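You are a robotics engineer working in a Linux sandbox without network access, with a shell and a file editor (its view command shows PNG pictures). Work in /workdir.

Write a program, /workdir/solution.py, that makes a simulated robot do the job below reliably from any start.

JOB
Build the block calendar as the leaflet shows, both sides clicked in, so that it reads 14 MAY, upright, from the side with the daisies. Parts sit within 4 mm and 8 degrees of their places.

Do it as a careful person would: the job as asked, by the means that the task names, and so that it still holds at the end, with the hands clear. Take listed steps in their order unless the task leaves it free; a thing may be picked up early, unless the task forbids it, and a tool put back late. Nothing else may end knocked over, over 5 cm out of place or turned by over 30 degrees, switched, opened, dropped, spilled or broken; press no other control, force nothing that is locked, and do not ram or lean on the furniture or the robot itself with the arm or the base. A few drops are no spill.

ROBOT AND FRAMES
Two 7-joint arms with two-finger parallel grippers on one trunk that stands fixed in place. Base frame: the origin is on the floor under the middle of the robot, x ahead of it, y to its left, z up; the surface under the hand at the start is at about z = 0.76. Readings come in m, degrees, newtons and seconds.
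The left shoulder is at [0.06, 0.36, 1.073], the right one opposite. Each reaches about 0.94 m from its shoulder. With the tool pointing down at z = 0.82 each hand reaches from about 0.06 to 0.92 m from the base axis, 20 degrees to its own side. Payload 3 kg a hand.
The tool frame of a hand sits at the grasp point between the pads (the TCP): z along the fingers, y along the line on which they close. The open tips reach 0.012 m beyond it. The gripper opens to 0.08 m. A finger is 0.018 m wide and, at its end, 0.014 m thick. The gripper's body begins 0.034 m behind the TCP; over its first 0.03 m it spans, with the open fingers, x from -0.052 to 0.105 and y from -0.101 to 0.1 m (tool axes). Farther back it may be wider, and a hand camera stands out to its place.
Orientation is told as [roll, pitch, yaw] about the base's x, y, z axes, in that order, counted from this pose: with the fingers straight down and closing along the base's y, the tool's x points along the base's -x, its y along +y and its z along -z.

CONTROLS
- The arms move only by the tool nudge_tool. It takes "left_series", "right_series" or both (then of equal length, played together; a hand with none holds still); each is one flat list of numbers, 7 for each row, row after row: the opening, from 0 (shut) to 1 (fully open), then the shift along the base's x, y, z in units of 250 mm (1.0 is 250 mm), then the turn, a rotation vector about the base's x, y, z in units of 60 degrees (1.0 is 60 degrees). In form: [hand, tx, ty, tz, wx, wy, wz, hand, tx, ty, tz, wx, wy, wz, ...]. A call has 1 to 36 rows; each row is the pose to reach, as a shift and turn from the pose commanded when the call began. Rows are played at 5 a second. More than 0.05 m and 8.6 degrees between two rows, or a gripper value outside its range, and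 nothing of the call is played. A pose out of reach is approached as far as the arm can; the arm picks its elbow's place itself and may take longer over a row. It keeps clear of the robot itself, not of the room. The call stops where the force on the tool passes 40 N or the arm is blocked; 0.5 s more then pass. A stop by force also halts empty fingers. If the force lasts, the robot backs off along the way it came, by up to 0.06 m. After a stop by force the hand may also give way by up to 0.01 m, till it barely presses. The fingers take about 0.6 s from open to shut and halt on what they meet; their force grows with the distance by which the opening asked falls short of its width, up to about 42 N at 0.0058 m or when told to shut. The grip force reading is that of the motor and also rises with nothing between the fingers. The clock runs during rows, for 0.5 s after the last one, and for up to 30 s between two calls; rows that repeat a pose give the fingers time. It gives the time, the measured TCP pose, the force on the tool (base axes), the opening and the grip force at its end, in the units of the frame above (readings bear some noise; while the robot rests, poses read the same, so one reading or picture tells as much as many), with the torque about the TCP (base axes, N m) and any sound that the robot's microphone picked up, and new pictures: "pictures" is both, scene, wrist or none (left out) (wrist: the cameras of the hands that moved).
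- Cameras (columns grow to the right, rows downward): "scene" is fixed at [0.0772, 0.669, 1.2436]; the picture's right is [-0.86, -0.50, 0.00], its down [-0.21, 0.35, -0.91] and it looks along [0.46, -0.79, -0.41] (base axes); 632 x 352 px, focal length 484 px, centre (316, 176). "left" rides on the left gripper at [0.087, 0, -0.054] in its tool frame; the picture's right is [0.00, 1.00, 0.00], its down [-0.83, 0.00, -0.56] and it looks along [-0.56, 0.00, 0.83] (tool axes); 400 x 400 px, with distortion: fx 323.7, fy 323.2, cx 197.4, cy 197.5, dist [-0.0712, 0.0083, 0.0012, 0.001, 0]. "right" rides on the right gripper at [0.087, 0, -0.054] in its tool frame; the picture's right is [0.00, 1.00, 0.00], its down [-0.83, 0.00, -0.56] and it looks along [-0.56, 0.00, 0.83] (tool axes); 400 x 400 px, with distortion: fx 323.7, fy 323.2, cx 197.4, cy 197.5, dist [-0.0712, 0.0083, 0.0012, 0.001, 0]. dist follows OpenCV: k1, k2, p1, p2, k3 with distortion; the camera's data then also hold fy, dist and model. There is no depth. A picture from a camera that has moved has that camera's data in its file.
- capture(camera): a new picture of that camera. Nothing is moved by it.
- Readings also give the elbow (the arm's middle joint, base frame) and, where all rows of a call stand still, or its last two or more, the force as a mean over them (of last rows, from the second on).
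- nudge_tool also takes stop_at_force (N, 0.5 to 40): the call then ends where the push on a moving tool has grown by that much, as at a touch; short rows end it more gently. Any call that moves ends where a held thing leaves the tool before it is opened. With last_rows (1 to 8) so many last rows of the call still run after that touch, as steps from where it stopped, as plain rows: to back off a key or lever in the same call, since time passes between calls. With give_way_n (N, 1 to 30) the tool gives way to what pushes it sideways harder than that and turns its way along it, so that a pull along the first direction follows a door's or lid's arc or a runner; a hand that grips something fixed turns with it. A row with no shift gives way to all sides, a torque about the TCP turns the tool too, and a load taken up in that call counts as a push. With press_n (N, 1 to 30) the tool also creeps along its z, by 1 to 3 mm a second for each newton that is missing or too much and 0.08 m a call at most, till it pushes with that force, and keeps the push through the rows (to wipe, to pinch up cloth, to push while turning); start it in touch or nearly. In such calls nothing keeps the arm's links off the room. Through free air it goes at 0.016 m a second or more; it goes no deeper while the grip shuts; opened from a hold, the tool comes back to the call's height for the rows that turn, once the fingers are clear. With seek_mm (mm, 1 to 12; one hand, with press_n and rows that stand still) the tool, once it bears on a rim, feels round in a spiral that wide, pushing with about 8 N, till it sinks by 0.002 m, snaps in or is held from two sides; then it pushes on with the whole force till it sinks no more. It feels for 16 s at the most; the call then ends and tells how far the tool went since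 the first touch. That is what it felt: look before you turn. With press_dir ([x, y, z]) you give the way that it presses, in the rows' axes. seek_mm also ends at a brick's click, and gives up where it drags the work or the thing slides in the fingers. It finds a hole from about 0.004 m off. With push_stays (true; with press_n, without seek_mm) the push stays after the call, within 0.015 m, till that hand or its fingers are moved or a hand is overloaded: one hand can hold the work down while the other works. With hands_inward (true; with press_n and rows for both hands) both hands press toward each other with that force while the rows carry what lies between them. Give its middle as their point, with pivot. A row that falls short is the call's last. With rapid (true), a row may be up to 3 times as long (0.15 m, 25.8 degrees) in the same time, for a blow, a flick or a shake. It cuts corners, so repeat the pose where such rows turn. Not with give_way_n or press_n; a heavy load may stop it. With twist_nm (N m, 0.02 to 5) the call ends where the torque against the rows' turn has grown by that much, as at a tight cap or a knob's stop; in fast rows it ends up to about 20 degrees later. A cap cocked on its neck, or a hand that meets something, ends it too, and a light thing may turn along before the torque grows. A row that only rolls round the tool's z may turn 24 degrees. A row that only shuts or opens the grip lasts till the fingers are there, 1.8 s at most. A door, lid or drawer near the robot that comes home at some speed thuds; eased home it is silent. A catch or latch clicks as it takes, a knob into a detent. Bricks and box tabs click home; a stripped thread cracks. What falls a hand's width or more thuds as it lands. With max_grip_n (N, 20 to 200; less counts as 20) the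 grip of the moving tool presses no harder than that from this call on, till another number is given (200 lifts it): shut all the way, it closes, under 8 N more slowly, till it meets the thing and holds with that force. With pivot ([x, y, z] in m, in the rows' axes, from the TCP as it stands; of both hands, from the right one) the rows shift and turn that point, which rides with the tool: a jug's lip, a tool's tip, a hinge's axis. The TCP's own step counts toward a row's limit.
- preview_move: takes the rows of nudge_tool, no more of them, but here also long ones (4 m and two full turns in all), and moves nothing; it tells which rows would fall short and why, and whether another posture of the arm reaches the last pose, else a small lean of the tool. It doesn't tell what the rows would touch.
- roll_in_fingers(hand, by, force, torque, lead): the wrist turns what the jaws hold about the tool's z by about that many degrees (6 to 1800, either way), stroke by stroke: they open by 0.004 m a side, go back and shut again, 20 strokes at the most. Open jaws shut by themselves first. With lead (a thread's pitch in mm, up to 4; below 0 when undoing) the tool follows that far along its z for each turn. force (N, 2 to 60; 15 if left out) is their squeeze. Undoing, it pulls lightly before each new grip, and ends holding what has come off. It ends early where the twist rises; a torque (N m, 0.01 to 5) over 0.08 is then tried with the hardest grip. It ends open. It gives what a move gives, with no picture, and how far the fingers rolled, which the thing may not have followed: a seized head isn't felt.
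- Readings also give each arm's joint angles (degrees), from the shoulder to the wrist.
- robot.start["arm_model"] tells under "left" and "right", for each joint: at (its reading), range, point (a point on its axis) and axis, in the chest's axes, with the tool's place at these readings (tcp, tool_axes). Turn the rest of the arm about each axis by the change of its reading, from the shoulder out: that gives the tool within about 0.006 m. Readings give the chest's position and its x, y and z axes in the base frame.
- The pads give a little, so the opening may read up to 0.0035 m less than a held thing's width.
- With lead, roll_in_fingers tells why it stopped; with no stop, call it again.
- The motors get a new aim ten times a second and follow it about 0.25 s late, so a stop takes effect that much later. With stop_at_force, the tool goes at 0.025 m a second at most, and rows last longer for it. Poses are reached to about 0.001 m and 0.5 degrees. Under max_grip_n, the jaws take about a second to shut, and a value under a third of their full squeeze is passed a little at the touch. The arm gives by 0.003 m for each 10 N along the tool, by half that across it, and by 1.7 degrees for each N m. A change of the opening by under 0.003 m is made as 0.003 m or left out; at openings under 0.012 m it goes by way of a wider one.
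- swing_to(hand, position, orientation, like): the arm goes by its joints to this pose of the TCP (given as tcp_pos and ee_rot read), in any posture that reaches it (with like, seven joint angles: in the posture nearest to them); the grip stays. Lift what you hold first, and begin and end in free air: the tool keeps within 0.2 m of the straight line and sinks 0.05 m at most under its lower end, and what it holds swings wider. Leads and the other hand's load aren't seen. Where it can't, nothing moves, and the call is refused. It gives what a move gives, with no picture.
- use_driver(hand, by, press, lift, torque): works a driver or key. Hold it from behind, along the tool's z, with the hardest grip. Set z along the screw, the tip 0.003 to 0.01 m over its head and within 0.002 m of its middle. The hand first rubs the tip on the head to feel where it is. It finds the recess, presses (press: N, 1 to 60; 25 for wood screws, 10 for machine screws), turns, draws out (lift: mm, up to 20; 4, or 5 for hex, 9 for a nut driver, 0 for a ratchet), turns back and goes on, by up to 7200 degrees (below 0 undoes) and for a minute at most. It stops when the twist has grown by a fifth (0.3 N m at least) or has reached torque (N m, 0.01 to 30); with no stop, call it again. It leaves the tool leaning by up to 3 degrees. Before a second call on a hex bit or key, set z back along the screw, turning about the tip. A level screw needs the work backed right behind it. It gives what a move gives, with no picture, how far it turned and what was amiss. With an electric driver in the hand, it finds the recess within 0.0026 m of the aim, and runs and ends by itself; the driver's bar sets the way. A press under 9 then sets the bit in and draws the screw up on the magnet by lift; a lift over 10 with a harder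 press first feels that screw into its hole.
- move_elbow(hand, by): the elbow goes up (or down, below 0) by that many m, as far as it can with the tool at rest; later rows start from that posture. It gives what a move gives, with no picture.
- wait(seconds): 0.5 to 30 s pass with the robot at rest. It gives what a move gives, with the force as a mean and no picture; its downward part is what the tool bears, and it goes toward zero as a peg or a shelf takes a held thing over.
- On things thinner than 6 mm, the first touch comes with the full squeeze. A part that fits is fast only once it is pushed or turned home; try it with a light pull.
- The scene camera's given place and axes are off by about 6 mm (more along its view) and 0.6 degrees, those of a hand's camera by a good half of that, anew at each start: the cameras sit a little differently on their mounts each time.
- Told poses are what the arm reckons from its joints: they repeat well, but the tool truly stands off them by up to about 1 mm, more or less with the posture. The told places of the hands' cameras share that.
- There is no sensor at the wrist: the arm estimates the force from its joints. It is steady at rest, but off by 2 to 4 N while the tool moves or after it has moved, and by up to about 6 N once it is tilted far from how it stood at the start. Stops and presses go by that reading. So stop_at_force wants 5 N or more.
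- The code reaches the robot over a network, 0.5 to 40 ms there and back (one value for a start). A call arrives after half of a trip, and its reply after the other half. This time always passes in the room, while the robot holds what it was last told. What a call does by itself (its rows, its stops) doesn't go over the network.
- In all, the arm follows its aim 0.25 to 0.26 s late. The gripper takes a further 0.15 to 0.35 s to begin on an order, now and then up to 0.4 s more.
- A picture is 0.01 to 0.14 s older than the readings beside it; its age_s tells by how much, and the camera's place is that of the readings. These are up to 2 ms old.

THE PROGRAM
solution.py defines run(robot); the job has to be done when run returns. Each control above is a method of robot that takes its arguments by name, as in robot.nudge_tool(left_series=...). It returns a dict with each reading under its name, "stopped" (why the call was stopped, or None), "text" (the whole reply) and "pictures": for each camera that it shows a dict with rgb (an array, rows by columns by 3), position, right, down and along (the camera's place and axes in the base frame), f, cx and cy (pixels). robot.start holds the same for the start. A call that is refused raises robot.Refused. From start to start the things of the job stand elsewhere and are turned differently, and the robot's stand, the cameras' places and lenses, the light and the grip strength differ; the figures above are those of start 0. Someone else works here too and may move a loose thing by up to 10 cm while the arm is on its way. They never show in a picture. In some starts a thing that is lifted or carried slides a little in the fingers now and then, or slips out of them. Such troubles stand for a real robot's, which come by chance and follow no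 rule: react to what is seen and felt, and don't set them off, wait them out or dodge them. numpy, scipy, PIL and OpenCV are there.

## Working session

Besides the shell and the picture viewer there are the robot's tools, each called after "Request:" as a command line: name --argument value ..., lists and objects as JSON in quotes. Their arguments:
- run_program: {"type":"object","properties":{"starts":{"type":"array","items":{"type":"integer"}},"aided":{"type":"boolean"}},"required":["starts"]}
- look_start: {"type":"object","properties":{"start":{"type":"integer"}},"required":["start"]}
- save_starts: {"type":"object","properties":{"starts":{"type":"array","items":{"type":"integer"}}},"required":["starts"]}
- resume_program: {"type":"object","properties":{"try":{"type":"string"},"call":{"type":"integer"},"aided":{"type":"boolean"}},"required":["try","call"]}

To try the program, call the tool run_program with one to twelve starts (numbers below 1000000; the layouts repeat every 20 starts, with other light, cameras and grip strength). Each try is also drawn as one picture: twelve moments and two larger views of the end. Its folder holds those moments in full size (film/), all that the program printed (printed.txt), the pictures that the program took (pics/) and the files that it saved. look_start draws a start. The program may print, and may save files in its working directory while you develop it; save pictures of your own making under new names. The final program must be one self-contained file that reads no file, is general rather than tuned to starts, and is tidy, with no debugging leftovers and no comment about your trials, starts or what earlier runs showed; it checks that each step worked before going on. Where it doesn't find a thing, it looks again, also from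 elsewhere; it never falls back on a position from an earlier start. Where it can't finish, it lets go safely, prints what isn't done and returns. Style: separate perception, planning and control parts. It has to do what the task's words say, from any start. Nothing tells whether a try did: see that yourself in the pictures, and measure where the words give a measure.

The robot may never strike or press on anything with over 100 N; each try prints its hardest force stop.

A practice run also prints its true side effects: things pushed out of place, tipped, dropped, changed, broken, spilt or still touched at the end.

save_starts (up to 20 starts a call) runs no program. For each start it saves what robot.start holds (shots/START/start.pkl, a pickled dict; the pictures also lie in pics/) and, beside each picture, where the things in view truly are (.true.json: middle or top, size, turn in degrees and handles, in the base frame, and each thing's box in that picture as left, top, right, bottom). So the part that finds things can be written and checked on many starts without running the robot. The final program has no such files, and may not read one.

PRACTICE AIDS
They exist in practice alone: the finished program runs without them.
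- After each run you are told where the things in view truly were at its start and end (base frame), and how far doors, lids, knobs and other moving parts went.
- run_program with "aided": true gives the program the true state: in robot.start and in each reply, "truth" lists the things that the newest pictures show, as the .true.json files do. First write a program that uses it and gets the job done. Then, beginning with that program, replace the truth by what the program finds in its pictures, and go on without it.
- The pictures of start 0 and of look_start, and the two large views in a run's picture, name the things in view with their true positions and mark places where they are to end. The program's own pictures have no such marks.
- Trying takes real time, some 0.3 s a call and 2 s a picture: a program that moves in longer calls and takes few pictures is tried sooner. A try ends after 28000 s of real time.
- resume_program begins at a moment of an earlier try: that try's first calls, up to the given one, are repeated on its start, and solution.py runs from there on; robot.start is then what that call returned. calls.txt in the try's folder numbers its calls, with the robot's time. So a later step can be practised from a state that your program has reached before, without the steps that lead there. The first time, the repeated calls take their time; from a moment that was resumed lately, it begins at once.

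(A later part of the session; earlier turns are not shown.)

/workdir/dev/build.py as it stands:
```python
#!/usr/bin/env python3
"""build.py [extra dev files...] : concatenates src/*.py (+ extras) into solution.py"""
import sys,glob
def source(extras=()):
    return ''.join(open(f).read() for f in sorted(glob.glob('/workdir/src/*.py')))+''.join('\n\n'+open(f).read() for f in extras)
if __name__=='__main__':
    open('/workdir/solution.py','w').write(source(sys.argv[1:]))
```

Request:
run_program --starts '[140,141,142,143,144,145,146,147,148,149,150,159]' --aided true

```text
start 140: the program ran to its end; ended at 679 s after 339 calls; force stops 0; side effects: none; picture: runs/050_start140/film.png
truly, at the start (base frame, m): green month bar middle [0.471, -0.348, 0.772], turned -19.0 degrees; orange month bar middle [0.647, -0.184, 0.772], turned -85.0 degrees; yellow month bar middle [0.639, 0.007, 0.772], turned -84.0 degrees; pink date cube middle [0.485, 0.022, 0.785], turned 163.0 degrees; blue date cube middle [0.589, 0.283, 0.783], turned 50.0 degrees; calendar roof middle [0.462, -0.202, 0.771], turned 108.0 degrees; calendar side middle [0.615, 0.183, 0.809], turned -90.0 degrees; calendar side middle [0.615, 0.137, 0.809], turned -90.0 degrees; calendar plinth middle [0.577, -0.04, 0.78], turned -90.0 degrees; teal work board middle [0.545, -0.04, 0.77], turned -90.0 degrees; calendar leaflet middle [0.776, -0.041, 0.893], turned -90.0 degrees; long marker cap middle [0.771, 0.282, 0.775], turned 83.0 degrees; lemon print bag clip lever middle [0.778, 0.382, 0.781], turned to -0.0 degrees (shut 0.0, open 20.0); grey floral bag clip lever middle [0.77, 0.418, 0.781], turned to -0.0 degrees (shut 0.0, open 20.0); lemon print bag clip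 middle [0.78, 0.383, 0.775], turned -69.0 degrees; grey floral bag clip middle [0.772, 0.42, 0.775], turned -55.0 degrees
truly, at the end (base frame, m): yellow month bar middle [0.575, -0.039, 0.788], turned -90.0 degrees; pink date cube middle [0.588, -0.021, 0.813], turned -90.0 degrees; blue date cube middle [0.588, -0.059, 0.813], turned -89.0 degrees; calendar roof middle [0.588, -0.04, 0.842], turned 90.0 degrees; calendar side middle [0.587, 0.003, 0.811], turned -90.0 degrees; calendar side middle [0.588, -0.083, 0.811], turned -89.0 degrees; box lid middle [0.77, -0.41, 0.857], turned -90.0 degrees; floral pocket mirror middle [0.741, 0.505, 0.765], turned -130.0 degrees; gift box middle [0.77, -0.41, 0.808], turned -90.0 degrees
truly, parts that move: lemon print bag clip lever turns from 0 (shut) to 20 (open) degrees: -0 at the start, -0 to -0 on the way, -0 at the end; grey floral bag clip lever turns from 0 (shut) to 20 (open) degrees: -0 at the start, -0 to -0 on the way, -0 at the end; label maker print key slides from 0 (shut) to 2 (open) mm: -0 at the start, -0 to -0 on the way, -0 at the end; label maker space key slides from 0 (shut) to 2 (open) mm: -0 at the start, -0 to -0 on the way, -0 at the end; top right drawer cabinet drawer slides from 0 (shut) to 315 (open) mm: 0 at the start, 0 to 0 on the way, 0 at the end; embosser lever turns from -22 (shut) to 2 (open) degrees: -22 at the start, -22 to -22 on the way, -22 at the end; correction tape supply reel turns from 0 (shut) to 360 (open) degrees: -0 at the start, -0 to -0 on the way, -0 at the end; crystal pen top turns from 0 (shut) to 180 (open) degrees: -0 at the start, -0 to -0 on the way, -0 at the end
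[338] The calendar is built and reads 14 MAY.

start 141: the program ran to its end; ended at 570 s after 277 calls; force stops 0; side effects: none; picture: runs/050_start141/film.png
truly, at the start (base frame, m): green month bar middle [0.644, -0.269, 0.772], turned 107.0 degrees; orange month bar middle [0.774, -0.223, 0.772], turned 69.0 degrees; yellow month bar middle [0.721, -0.116, 0.772], turned -140.0 degrees; pink date cube middle [0.7, 0.287, 0.785], turned -34.0 degrees; blue date cube middle [0.728, 0.118, 0.785], turned 49.0 degrees; calendar roof middle [0.625, 0.014, 0.771], turned -75.0 degrees; calendar side middle [0.765, 0.233, 0.809], turned -90.0 degrees; calendar side middle [0.765, 0.187, 0.809], turned -90.0 degrees; box lid middle [0.92, -0.36, 0.857], turned -90.0 degrees; gift box middle [0.92, -0.36, 0.808], turned -90.0 degrees; calendar plinth middle [0.727, 0.01, 0.78], turned -90.0 degrees; teal work board middle [0.695, 0.01, 0.77], turned -90.0 degrees; blue card offcut middle [0.96, -0.22, 0.76], turned -28.0 degrees; calendar leaflet middle [0.926, 0.009, 0.893], turned -90.0 degrees
truly, at the end (base frame, m): yellow month bar middle [0.726, 0.009, 0.788], turned -89.0 degrees; pink date cube middle [0.738, 0.029, 0.813], turned -89.0 degrees; blue date cube middle [0.739, -0.009, 0.813], turned -89.0 degrees; calendar roof middle [0.738, 0.011, 0.842], turned -89.0 degrees; calendar side middle [0.737, 0.053, 0.811], turned -89.0 degrees; calendar side middle [0.739, -0.032, 0.811], turned -89.0 degrees
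truly, parts that move: lemon print bag clip lever turns from 0 (shut) to 20 (open) degrees: -0 at the start, -0 to -0 on the way, -0 at the end; top right drawer cabinet drawer slides from 0 (shut) to 315 (open) mm: 0 at the start, 0 to 0 on the way, 0 at the end; second right drawer cabinet drawer slides from 0 (shut) to 315 (open) mm: 0 at the start, 0 to 0 on the way, 0 at the end; label maker print key slides from 0 (shut) to 2 (open) mm: -0 at the start, -0 to -0 on the way, -0 at the end; grey floral bag clip lever turns from 0 (shut) to 20 (open) degrees: -0 at the start, -0 to -0 on the way, -0 at the end
[276] The calendar is built and reads 14 MAY.

start 142: the program ran to its end; ended at 538 s after 270 calls; force stops 0; side effects: none; picture: runs/050_start142/film.png
truly, at the start (base frame, m): green month bar middle [0.749, -0.284, 0.772], turned 83.0 degrees; orange month bar middle [0.573, -0.041, 0.772], turned -29.0 degrees; yellow month bar middle [0.572, -0.196, 0.772], turned 115.0 degrees; pink date cube middle [0.632, -0.149, 0.785], turned 95.0 degrees; blue date cube middle [0.596, 0.227, 0.785], turned -105.0 degrees; calendar roof middle [0.581, -0.336, 0.771], turned -2.0 degrees; calendar side middle [0.715, 0.183, 0.809], turned -90.0 degrees; calendar side middle [0.715, 0.137, 0.809], turned -90.0 degrees; teal work board middle [0.645, -0.04, 0.77], turned -90.0 degrees; calendar plinth middle [0.677, -0.04, 0.78], turned -90.0 degrees; long marker cap middle [0.871, 0.282, 0.775], turned 83.0 degrees; lemon print bag clip lever middle [0.878, 0.382, 0.781], turned to -0.0 degrees (shut 0.0, open 20.0); lemon print bag clip middle [0.88, 0.383, 0.775], turned -69.0 degrees; lilac crystal pen middle [0.905, 0.298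, 0.774], turned 85.0 degrees; grey floral bag clip lever middle [0.87, 0.418, 0.781], turned to -0.0 degrees (shut 0.0, open 20.0); white pencil middle [0.925, 0.287, 0.774], turned 83.0 degrees
truly, at the end (base frame, m): calendar roof middle [0.689, -0.041, 0.842], turned 90.0 degrees
truly, parts that move: lemon print bag clip lever turns from 0 (shut) to 20 (open) degrees: -0 at the start, -0 to -0 on the way, -0 at the end; grey floral bag clip lever turns from 0 (shut) to 20 (open) degrees: -0 at the start, -0 to -0 on the way, -0 at the end; top right drawer cabinet drawer slides from 0 (shut) to 315 (open) mm: 0 at the start, 0 to 0 on the way, 0 at the end; biscuit clip lever turns from 0 (shut) to 16 (open) degrees: -0 at the start, -0 to -0 on the way, -0 at the end; second right drawer cabinet drawer slides from 0 (shut) to 315 (open) mm: 0 at the start, 0 to 0 on the way, 0 at the end; embosser lever turns from -22 (shut) to 2 (open) degrees: -22 at the start, -22 to -22 on the way, -22 at the end
[269] The calendar is built and reads 14 MAY.

start 143: the program ran to its end; ended at 536 s after 272 calls; force stops 0; side effects: none; picture: runs/050_start143/film.png
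truly, at the start (base frame, m): green month bar middle [0.73, -0.102, 0.772], turned 60.0 degrees; orange month bar middle [0.69, -0.005, 0.772], turned -53.0 degrees; yellow month bar middle [0.545, -0.083, 0.772], turned -56.0 degrees; pink date cube middle [0.657, 0.208, 0.785], turned 41.0 degrees; blue date cube middle [0.655, 0.392, 0.785], turned 167.0 degrees; calendar roof middle [0.57, 0.06, 0.771], turned -90.0 degrees; calendar side middle [0.715, 0.333, 0.809], turned -90.0 degrees; calendar side middle [0.715, 0.287, 0.809], turned -90.0 degrees; teal work board middle [0.645, 0.11, 0.77], turned -90.0 degrees; calendar plinth middle [0.677, 0.11, 0.78], turned -90.0 degrees; calendar leaflet middle [0.876, 0.109, 0.893], turned -90.0 degrees; box lid middle [0.87, -0.26, 0.857], turned -90.0 degrees
truly, at the end (base frame, m): yellow month bar middle [0.676, 0.108, 0.788], turned -89.0 degrees; pink date cube middle [0.687, 0.128, 0.813], turned -89.0 degrees; blue date cube middle [0.688, 0.089, 0.813], turned -89.0 degrees; calendar roof middle [0.688, 0.109, 0.842], turned -89.0 degrees; calendar side middle [0.687, 0.152, 0.811], turned -89.0 degrees; calendar side middle [0.689, 0.066, 0.811], turned -89.0 degrees
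truly, parts that move: lemon print bag clip lever turns from 0 (shut) to 20 (open) degrees: -0 at the start, -0 to -0 on the way, -0 at the end; top right drawer cabinet drawer slides from 0 (shut) to 315 (open) mm: 0 at the start, 0 to 0 on the way, 0 at the end; embosser lever turns from -22 (shut) to 2 (open) degrees: -22 at the start, -22 to -22 on the way, -22 at the end; biscuit clip lever turns from 0 (shut) to 16 (open) degrees: -0 at the start, -0 to -0 on the way, -0 at the end; second right drawer cabinet drawer slides from 0 (shut) to 315 (open) mm: 0 at the start, 0 to 0 on the way, 0 at the end; grey floral bag clip lever turns from 0 (shut) to 20 (open) degrees: -0 at the start, -0 to -0 on the way, -0 at the end
[271] The calendar is built and reads 14 MAY.

start 144: the program ran to its end; ended at 631 s after 311 calls; force stops 0; side effects: none; picture: runs/050_start144/film.png
truly, at the start (base frame, m): green month bar middle [0.584, -0.325, 0.772], turned -84.0 degrees; orange month bar middle [0.587, -0.207, 0.772], turned -85.0 degrees; yellow month bar middle [0.728, -0.276, 0.772], turned 50.0 degrees; pink date cube middle [0.697, 0.14, 0.785], turned 149.0 degrees; blue date cube middle [0.604, 0.252, 0.785], turned -42.0 degrees; calendar roof middle [0.62, -0.09, 0.771], turned -90.0 degrees; calendar side middle [0.765, 0.183, 0.809], turned -90.0 degrees; calendar side middle [0.765, 0.137, 0.809], turned -90.0 degrees; calendar plinth middle [0.727, -0.04, 0.78], turned -90.0 degrees; teal work board middle [0.695, -0.04, 0.77], turned -90.0 degrees; box lid middle [0.92, -0.41, 0.857], turned -90.0 degrees; calendar leaflet middle [0.926, -0.041, 0.893], turned -90.0 degrees; gift box middle [0.92, -0.41, 0.808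], turned -90.0 degrees; blue card offcut middle [0.96, -0.271, 0.76], turned -28.0 degrees
truly, at the end (base frame, m): yellow month bar middle [0.727, -0.043, 0.788], turned -90.0 degrees; pink date cube middle [0.74, -0.023, 0.813], turned -90.0 degrees; blue date cube middle [0.739, -0.062, 0.813], turned -90.0 degrees; calendar roof middle [0.739, -0.043, 0.842], turned -91.0 degrees; calendar side middle [0.74, 0.0, 0.811], turned -90.0 degrees; calendar side middle [0.739, -0.085, 0.811], turned 90.0 degrees
truly, parts that move: lemon print bag clip lever turns from 0 (shut) to 20 (open) degrees: -0 at the start, -0 to -0 on the way, -0 at the end; biscuit clip lever turns from 0 (shut) to 16 (open) degrees: -0 at the start, -0 to -0 on the way, -0 at the end; top right drawer cabinet drawer slides from 0 (shut) to 315 (open) mm: 0 at the start, 0 to 0 on the way, 0 at the end; correction tape supply reel turns from 0 (shut) to 360 (open) degrees: -0 at the start, -0 to -0 on the way, -0 at the end; grey floral bag clip lever turns from 0 (shut) to 20 (open) degrees: -0 at the start, -0 to -0 on the way, -0 at the end; second right drawer cabinet drawer slides from 0 (shut) to 315 (open) mm: 0 at the start, 0 to 0 on the way, 0 at the end; third right drawer cabinet drawer slides from 0 (shut) to 315 (open) mm: 0 at the start, 0 to 0 on the way, 0 at the end
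[310] The calendar is built and reads 14 MAY.

start 145: the program ran to its end; ended at 571 s after 297 calls; force stops 0; side effects: none; picture: runs/050_start145/film.png
truly, at the start (base frame, m): green month bar middle [0.683, -0.141, 0.772], turned 38.0 degrees; orange month bar middle [0.615, -0.052, 0.772], turned -32.0 degrees; yellow month bar middle [0.695, -0.055, 0.772], turned 60.0 degrees; pink date cube middle [0.647, 0.417, 0.785], turned -12.0 degrees; blue date cube middle [0.659, 0.284, 0.785], turned -15.0 degrees; calendar roof middle [0.59, 0.075, 0.771], turned -88.0 degrees; calendar side middle [0.765, 0.333, 0.809], turned -90.0 degrees; calendar side middle [0.765, 0.287, 0.809], turned -90.0 degrees; calendar plinth middle [0.727, 0.11, 0.78], turned -90.0 degrees; teal work board middle [0.695, 0.11, 0.77], turned -90.0 degrees; box lid middle [0.92, -0.26, 0.857], turned -90.0 degrees; gift box middle [0.92, -0.26, 0.808], turned -90.0 degrees
truly, at the end (base frame, m): yellow month bar middle [0.726, 0.115, 0.788], turned -91.0 degrees; pink date cube middle [0.737, 0.134, 0.813], turned -90.0 degrees; blue date cube middle [0.738, 0.096, 0.813], turned -90.0 degrees; calendar roof middle [0.738, 0.115, 0.842], turned -90.0 degrees; calendar side middle [0.739, 0.158, 0.811], turned -90.0 degrees; calendar side middle [0.738, 0.072, 0.811], turned -91.0 degrees
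truly, parts that move: lemon print bag clip lever turns from 0 (shut) to 20 (open) degrees: -0 at the start, -0 to -0 on the way, -0 at the end; top right drawer cabinet drawer slides from 0 (shut) to 315 (open) mm: 0 at the start, 0 to 0 on the way, 0 at the end; second right drawer cabinet drawer slides from 0 (shut) to 315 (open) mm: 0 at the start, 0 to 0 on the way, 0 at the end; third right drawer cabinet drawer slides from 0 (shut) to 315 (open) mm: 0 at the start, 0 to 0 on the way, 0 at the end; biscuit clip lever turns from 0 (shut) to 16 (open) degrees: -0 at the start, -0 to -0 on the way, -0 at the end
[296] The calendar is built and reads 14 MAY.

start 146: the program ran to its end; ended at 542 s after 275 calls; force stops 0; side effects: none; picture: runs/050_start146/film.png
truly, at the start (base frame, m): green month bar middle [0.546, -0.272, 0.772], turned 71.0 degrees; orange month bar middle [0.616, -0.282, 0.772], turned -40.0 degrees; yellow month bar middle [0.62, -0.18, 0.772], turned -40.0 degrees; pink date cube middle [0.48, -0.217, 0.785], turned 91.0 degrees; blue date cube middle [0.481, 0.231, 0.785], turned 0.0 degrees; calendar roof middle [0.519, -0.006, 0.771], turned -114.0 degrees; calendar side middle [0.665, 0.183, 0.809], turned -90.0 degrees; calendar side middle [0.665, 0.137, 0.809], turned -90.0 degrees; box lid middle [0.82, -0.41, 0.857], turned -90.0 degrees; gift box middle [0.82, -0.41, 0.808], turned -90.0 degrees; teal work board middle [0.595, -0.04, 0.77], turned -90.0 degrees; calendar plinth middle [0.627, -0.04, 0.78], turned -90.0 degrees; blue card offcut middle [0.86, -0.27, 0.76], turned -28.0 degrees; calendar leaflet middle [0.826, -0.041, 0.893], turned -90.0 degrees; lilac crystal pen middle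 [0.855, 0.298, 0.774], turned 85.0 degrees; embosser lever middle [0.991, -0.31, 0.822], turned to -22.0 degrees (shut -22.0, open 2.0)
truly, at the end (base frame, m): green month bar middle [0.65, -0.045, 0.788], turned 92.0 degrees; orange month bar middle [0.638, -0.045, 0.788], turned -88.0 degrees; yellow month bar middle [0.625, -0.045, 0.788], turned -88.0 degrees; pink date cube middle [0.636, -0.026, 0.813], turned -88.0 degrees; blue date cube middle [0.637, -0.065, 0.813], turned -88.0 degrees; calendar roof middle [0.637, -0.046, 0.842], turned -88.0 degrees; calendar side middle [0.636, -0.003, 0.811], turned -89.0 degrees; calendar side middle [0.639, -0.088, 0.811], turned -88.0 degrees
truly, parts that move: embosser lever turns from -22 (shut) to 2 (open) degrees: -22 at the start, -22 to -22 on the way, -22 at the end; lemon print bag clip lever turns from 0 (shut) to 20 (open) degrees: -0 at the start, -0 to -0 on the way, -0 at the end; top right drawer cabinet drawer slides from 0 (shut) to 315 (open) mm: 0 at the start, 0 to 0 on the way, 0 at the end; second right drawer cabinet drawer slides from 0 (shut) to 315 (open) mm: 0 at the start, 0 to 0 on the way, 0 at the end; grey floral bag clip lever turns from 0 (shut) to 20 (open) degrees: -0 at the start, -0 to -0 on the way, -0 at the end
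[274] The calendar is built and reads 14 MAY.

start 147: the program ran to its end; ended at 581 s after 287 calls; force stops 0; side effects: none; picture: runs/050_start147/film.png
truly, at the start (base frame, m): green month bar middle [0.634, 0.042, 0.772], turned -47.0 degrees; orange month bar middle [0.766, -0.2, 0.772], turned -177.0 degrees; yellow month bar middle [0.661, -0.303, 0.772], turned 75.0 degrees; pink date cube middle [0.637, 0.12, 0.785], turned 136.0 degrees; blue date cube middle [0.681, 0.243, 0.785], turned -177.0 degrees; calendar roof middle [0.641, -0.18, 0.771], turned 59.0 degrees; calendar side middle [0.765, 0.183, 0.809], turned -90.0 degrees; calendar side middle [0.765, 0.137, 0.809], turned -90.0 degrees; teal work board middle [0.695, -0.04, 0.77], turned -90.0 degrees; calendar plinth middle [0.727, -0.04, 0.78], turned -90.0 degrees
truly, at the end (base frame, m): calendar roof middle [0.737, -0.039, 0.842], turned 91.0 degrees
truly, parts that move: lemon print bag clip lever turns from 0 (shut) to 20 (open) degrees: -0 at the start, -0 to -0 on the way, -0 at the end; label maker print key slides from 0 (shut) to 2 (open) mm: -0 at the start, -0 to -0 on the way, -0 at the end; top right drawer cabinet drawer slides from 0 (shut) to 315 (open) mm: 0 at the start, 0 to 0 on the way, 0 at the end; label maker space key slides from 0 (shut) to 2 (open) mm: -0 at the start, -0 to -0 on the way, -0 at the end; grey floral bag clip lever turns from 0 (shut) to 20 (open) degrees: -0 at the start, -0 to -0 on the way, -0 at the end; biscuit clip lever turns from 0 (shut) to 16 (open) degrees: -0 at the start, -0 to -0 on the way, -0 at the end; correction tape supply reel turns from 0 (shut) to 360 (open) degrees: -0 at the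 start, -0 to -0 on the way, -0 at the end; second right drawer cabinet drawer slides from 0 (shut) to 315 (open) mm: 0 at the start, 0 to 0 on the way, 0 at the end
[286] The calendar is built and reads 14 MAY.

start 148: the program ran to its end; ended at 755 s after 374 calls; force stops 0; side effects: none; picture: runs/050_start148/film.png
truly, at the start (base frame, m): green month bar middle [0.652, -0.359, 0.772], turned 111.0 degrees; orange month bar middle [0.788, -0.332, 0.772], turned 110.0 degrees; yellow month bar middle [0.724, -0.333, 0.772], turned -56.0 degrees; pink date cube middle [0.801, -0.221, 0.785], turned 139.0 degrees; blue date cube middle [0.742, 0.212, 0.785], turned 90.0 degrees; calendar roof middle [0.672, -0.105, 0.771], turned 97.0 degrees; calendar side middle [0.815, 0.133, 0.809], turned -90.0 degrees; calendar side middle [0.815, 0.087, 0.809], turned -90.0 degrees; teal work board middle [0.745, -0.09, 0.77], turned -90.0 degrees; calendar plinth middle [0.777, -0.09, 0.78], turned -90.0 degrees
truly, at the end (base frame, m): yellow month bar middle [0.778, -0.094, 0.788], turned -88.0 degrees; pink date cube middle [0.789, -0.074, 0.813], turned -88.0 degrees; blue date cube middle [0.791, -0.112, 0.813], turned -88.0 degrees; calendar roof middle [0.79, -0.093, 0.842], turned 92.0 degrees; calendar side middle [0.788, -0.05, 0.811], turned -88.0 degrees; calendar side middle [0.791, -0.136, 0.811], turned 92.0 degrees
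truly, parts that move: lemon print bag clip lever turns from 0 (shut) to 20 (open) degrees: -0 at the start, -0 to -0 on the way, -0 at the end; label maker print key slides from 0 (shut) to 2 (open) mm: -0 at the start, -0 to -0 on the way, -0 at the end; top right drawer cabinet drawer slides from 0 (shut) to 315 (open) mm: 0 at the start, 0 to 0 on the way, 0 at the end; embosser lever turns from -22 (shut) to 2 (open) degrees: -22 at the start, -22 to -22 on the way, -22 at the end; grey floral bag clip lever turns from 0 (shut) to 20 (open) degrees: -0 at the start, -0 to -0 on the way, -0 at the end; second right drawer cabinet drawer slides from 0 (shut) to 315 (open) mm: 0 at the start, 0 to 0 on the way, 0 at the end; tie-dye memo pad cover turns from 0 (shut) to 190 (open) degrees: -0 at the start, -0 to -0 on the way, -0 at the end; tomato gift tag turns from -40 (shut) to 40 (open) degrees: -0 at the start, -0 to -0 on the way, -0 at the end
[373] The calendar is built and reads 14 MAY.

start 149: the program ran to its end; ended at 593 s after 304 calls; force stops 0; side effects: none; picture: runs/050_start149/film.png
truly, at the start (base frame, m): green month bar middle [0.702, -0.273, 0.772], turned -150.0 degrees; orange month bar middle [0.744, -0.129, 0.772], turned 80.0 degrees; yellow month bar middle [0.613, -0.211, 0.772], turned -72.0 degrees; pink date cube middle [0.589, -0.098, 0.785], turned -3.0 degrees; blue date cube middle [0.7, 0.259, 0.785], turned 96.0 degrees; calendar roof middle [0.674, -0.174, 0.771], turned 89.0 degrees; calendar side middle [0.715, 0.183, 0.809], turned -90.0 degrees; calendar side middle [0.715, 0.137, 0.809], turned -90.0 degrees; long marker cap middle [0.871, 0.282, 0.775], turned 83.0 degrees; lemon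 print bag clip lever middle [0.878, 0.382, 0.781], turned to -0.0 degrees (shut 0.0, open 20.0); lemon print bag clip middle [0.88, 0.383, 0.775], turned -69.0 degrees; grey floral bag clip lever middle [0.87, 0.418, 0.781], turned to -0.0 degrees (shut 0.0, open 20.0); lilac crystal pen middle [0.905, 0.298, 0.774], turned 85.0 degrees; teal work board middle [0.645, -0.04, 0.77], turned -90.0 degrees; grey floral bag clip middle [0.872, 0.42, 0.775], turned -55.0 degrees; calendar plinth middle [0.677, -0.04, 0.78], turned -90.0 degrees
truly, at the end (base frame, m): green month bar middle [0.705, -0.043, 0.788], turned -87.0 degrees; orange month bar middle [0.693, -0.043, 0.788], turned 93.0 degrees; yellow month bar middle [0.68, -0.044, 0.788], turned -87.0 degrees; pink date cube middle [0.692, -0.024, 0.813], turned -87.0 degrees; blue date cube middle [0.693, -0.063, 0.813], turned -87.0 degrees; calendar roof middle [0.692, -0.044, 0.842], turned 93.0 degrees; calendar side middle [0.69, -0.001, 0.811], turned -87.0 degrees; calendar side middle [0.695, -0.086, 0.811], turned -87.0 degrees
truly, parts that move: lemon print bag clip lever turns from 0 (shut) to 20 (open) degrees: -0 at the start, -0 to -0 on the way, -0 at the end; grey floral bag clip lever turns from 0 (shut) to 20 (open) degrees: -0 at the start, -0 to -0 on the way, -0 at the end; top right drawer cabinet drawer slides from 0 (shut) to 315 (open) mm: 0 at the start, 0 to 0 on the way, 0 at the end; second right drawer cabinet drawer slides from 0 (shut) to 315 (open) mm: 0 at the start, 0 to 0 on the way, 0 at the end; biscuit clip lever turns from 0 (shut) to 16 (open) degrees: -0 at the start, -0 to -0 on the way, -0 at the end; embosser lever turns from -22 (shut) to 2 (open) degrees: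 -22 at the start, -22 to -22 on the way, -22 at the end; third right drawer cabinet drawer slides from 0 (shut) to 315 (open) mm: 0 at the start, 0 to 0 on the way, 0 at the end
[303] The calendar is built and reads 14 MAY.

start 150: the program ran to its end; ended at 470 s after 242 calls; force stops 0; side effects: none; picture: runs/050_start150/film.png
truly, at the start (base frame, m): green month bar middle [0.695, -0.359, 0.772], turned -56.0 degrees; orange month bar middle [0.59, -0.115, 0.772], turned -93.0 degrees; yellow month bar middle [0.717, -0.249, 0.772], turned -153.0 degrees; pink date cube middle [0.59, 0.049, 0.785], turned -73.0 degrees; blue date cube middle [0.646, -0.069, 0.785], turned 151.0 degrees; calendar roof middle [0.609, -0.277, 0.771], turned 105.0 degrees; calendar side middle [0.765, 0.133, 0.809], turned -90.0 degrees; calendar side middle [0.765, 0.087, 0.809], turned -90.0 degrees; teal work board middle [0.695, -0.09, 0.77], turned -90.0 degrees; calendar plinth middle [0.727, -0.09, 0.78], turned -90.0 degrees
truly, at the end (base frame, m): blue date cube middle [0.739, -0.113, 0.813], turned -88.0 degrees; calendar roof middle [0.738, -0.094, 0.842], turned 92.0 degrees; calendar side middle [0.737, -0.051, 0.811], turned -88.0 degrees; calendar side middle [0.74, -0.136, 0.811], turned -88.0 degrees
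truly, parts that move: lemon print bag clip lever turns from 0 (shut) to 20 (open) degrees: -0 at the start, -0 to -0 on the way, -0 at the end; top right drawer cabinet drawer slides from 0 (shut) to 315 (open) mm: 0 at the start, 0 to 0 on the way, 0 at the end; grey floral bag clip lever turns from 0 (shut) to 20 (open) degrees: -0 at the start, -0 to -0 on the way, -0 at the end; embosser lever turns from -22 (shut) to 2 (open) degrees: -22 at the start, -22 to -22 on the way, -22 at the end; second right drawer cabinet drawer slides from 0 (shut) to 315 (open) mm: 0 at the start, 0 to 0 on the way, 0 at the end; biscuit clip lever turns from 0 (shut) to 16 (open) degrees: -0 at the start, -0 to -0 on the way, -0 at the end
[241] The calendar is built and reads 14 MAY.

start 159: the program ran to its end; ended at 520 s after 271 calls; force stops 0; side effects: none; picture: runs/050_start159/film.png
truly, at the start (base frame, m): green month bar middle [0.638, -0.077, 0.772], turned -113.0 degrees; orange month bar middle [0.696, -0.249, 0.772], turned -83.0 degrees; yellow month bar middle [0.568, 0.11, 0.772], turned 10.0 degrees; pink date cube middle [0.543, 0.192, 0.785], turned -83.0 degrees; blue date cube middle [0.697, 0.335, 0.785], turned -55.0 degrees; calendar roof middle [0.57, 0.01, 0.771], turned -90.0 degrees; calendar side middle [0.715, 0.283, 0.809], turned -90.0 degrees; calendar side middle [0.715, 0.237, 0.809], turned -90.0 degrees; box lid middle [0.87, -0.31, 0.857], turned -90.0 degrees; calendar plinth middle [0.677, 0.06, 0.78], turned -90.0 degrees; teal work board middle [0.645, 0.06, 0.77], turned -90.0 degrees; calendar leaflet middle [0.876, 0.059, 0.893], turned -90.0 degrees; gift box middle [0.87, -0.31, 0.808], turned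 -90.0 degrees; blue card offcut middle [0.91, -0.171, 0.76], turned -28.0 degrees; embosser lever middle [1.04, -0.21, 0.822], turned to -22.0 degrees (shut -22.0, open 2.0)
truly, at the end (base frame, m): green month bar middle [0.702, 0.061, 0.788], turned -89.0 degrees; orange month bar middle [0.689, 0.062, 0.788], turned -89.0 degrees; yellow month bar middle [0.676, 0.062, 0.788], turned -89.0 degrees; pink date cube middle [0.688, 0.081, 0.813], turned -90.0 degrees; blue date cube middle [0.689, 0.042, 0.813], turned -89.0 degrees; calendar roof middle [0.689, 0.062, 0.842], turned -89.0 degrees; calendar side middle [0.688, 0.104, 0.811], turned -90.0 degrees; calendar side middle [0.689, 0.019, 0.811], turned -89.0 degrees
truly, parts that move: embosser lever turns from -22 (shut) to 2 (open) degrees: -22 at the start, -22 to -22 on the way, -22 at the end; lemon print bag clip lever turns from 0 (shut) to 20 (open) degrees: -0 at the start, -0 to -0 on the way, -0 at the end; top right drawer cabinet drawer slides from 0 (shut) to 315 (open) mm: 0 at the start, 0 to 0 on the way, 0 at the end; second right drawer cabinet drawer slides from 0 (shut) to 315 (open) mm: 0 at the start, 0 to 0 on the way, 0 at the end; third right drawer cabinet drawer slides from 0 (shut) to 315 (open) mm: 0 at the start, 0 to 0 on the way, 0 at the end
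[270] The calendar is built and reads 14 MAY.
```

```bash
cd /workdir && python3 dev/build.py && python3 dev/unused.py; wc solution.py; awk 'length>100' solution.py | head; python3 dev/sum.py '050_*' | head -60
```

```text
unused def run
UNDEFINED look_at CLOSE_UP
  2762  15295 134101 solution.py
050_start150 242 |  yell 0.4/0 pink 0.9/0 blue 0.6/0 cale 0.3/0 | 
050_start143 272 |  yell 1.0/0 pink 1.0/0 blue 1.0/0 cale 0.1/0 | 
050_start159 271 |  yell 1.3/0 pink 0.9/-1 blue 0.7/0 cale 0.9/0 | 
050_start142 270 |  yell 0.4/0 pink 0.8/0 blue 0.6/0 cale 0.0/0 | 
050_start146 275 |  yell 1.2/0 pink 0.7/0 blue 0.8/0 cale 0.3/0 | 
050_start141 277 |  yell 1.0/0 pink 0.8/0 blue 0.9/0 cale 0.9/0 | 
050_start145 297 |  yell 0.4/0 pink 1.5/1 blue 0.8/1 cale 0.1/1 | 59 right side slip; 135 green bar isn't where it was; 231 pink cube slip; 
050_start147 287 |  yell 0.4/0 pink 0.8/0 blue 0.9/0 cale 0.1/0 | 221 pink cube slip; 
050_start149 304 |  yell 0.4/0 pink 1.2/0 blue 0.5/0 cale 0.4/0 | 102 fingers didn't close on green bar; 
050_start144 311 |  yell 1.1/0 pink 1.2/0 blue 0.8/0 cale 1.0/-1 | 57 right side slip; 209 yellow bar slip; 268 blue cube isn't where it was; 
050_start140 339 |  yell 1.1/0 pink 1.2/0 blue 1.2/1 cale 1.0/0 | 271 blue cube slip; 
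050_start148 374 |  yell 0.9/0 pink 0.9/0 blue 0.6/0 cale 0.3/0 | 82 right side slip; 256 yellow bar slip; 
```

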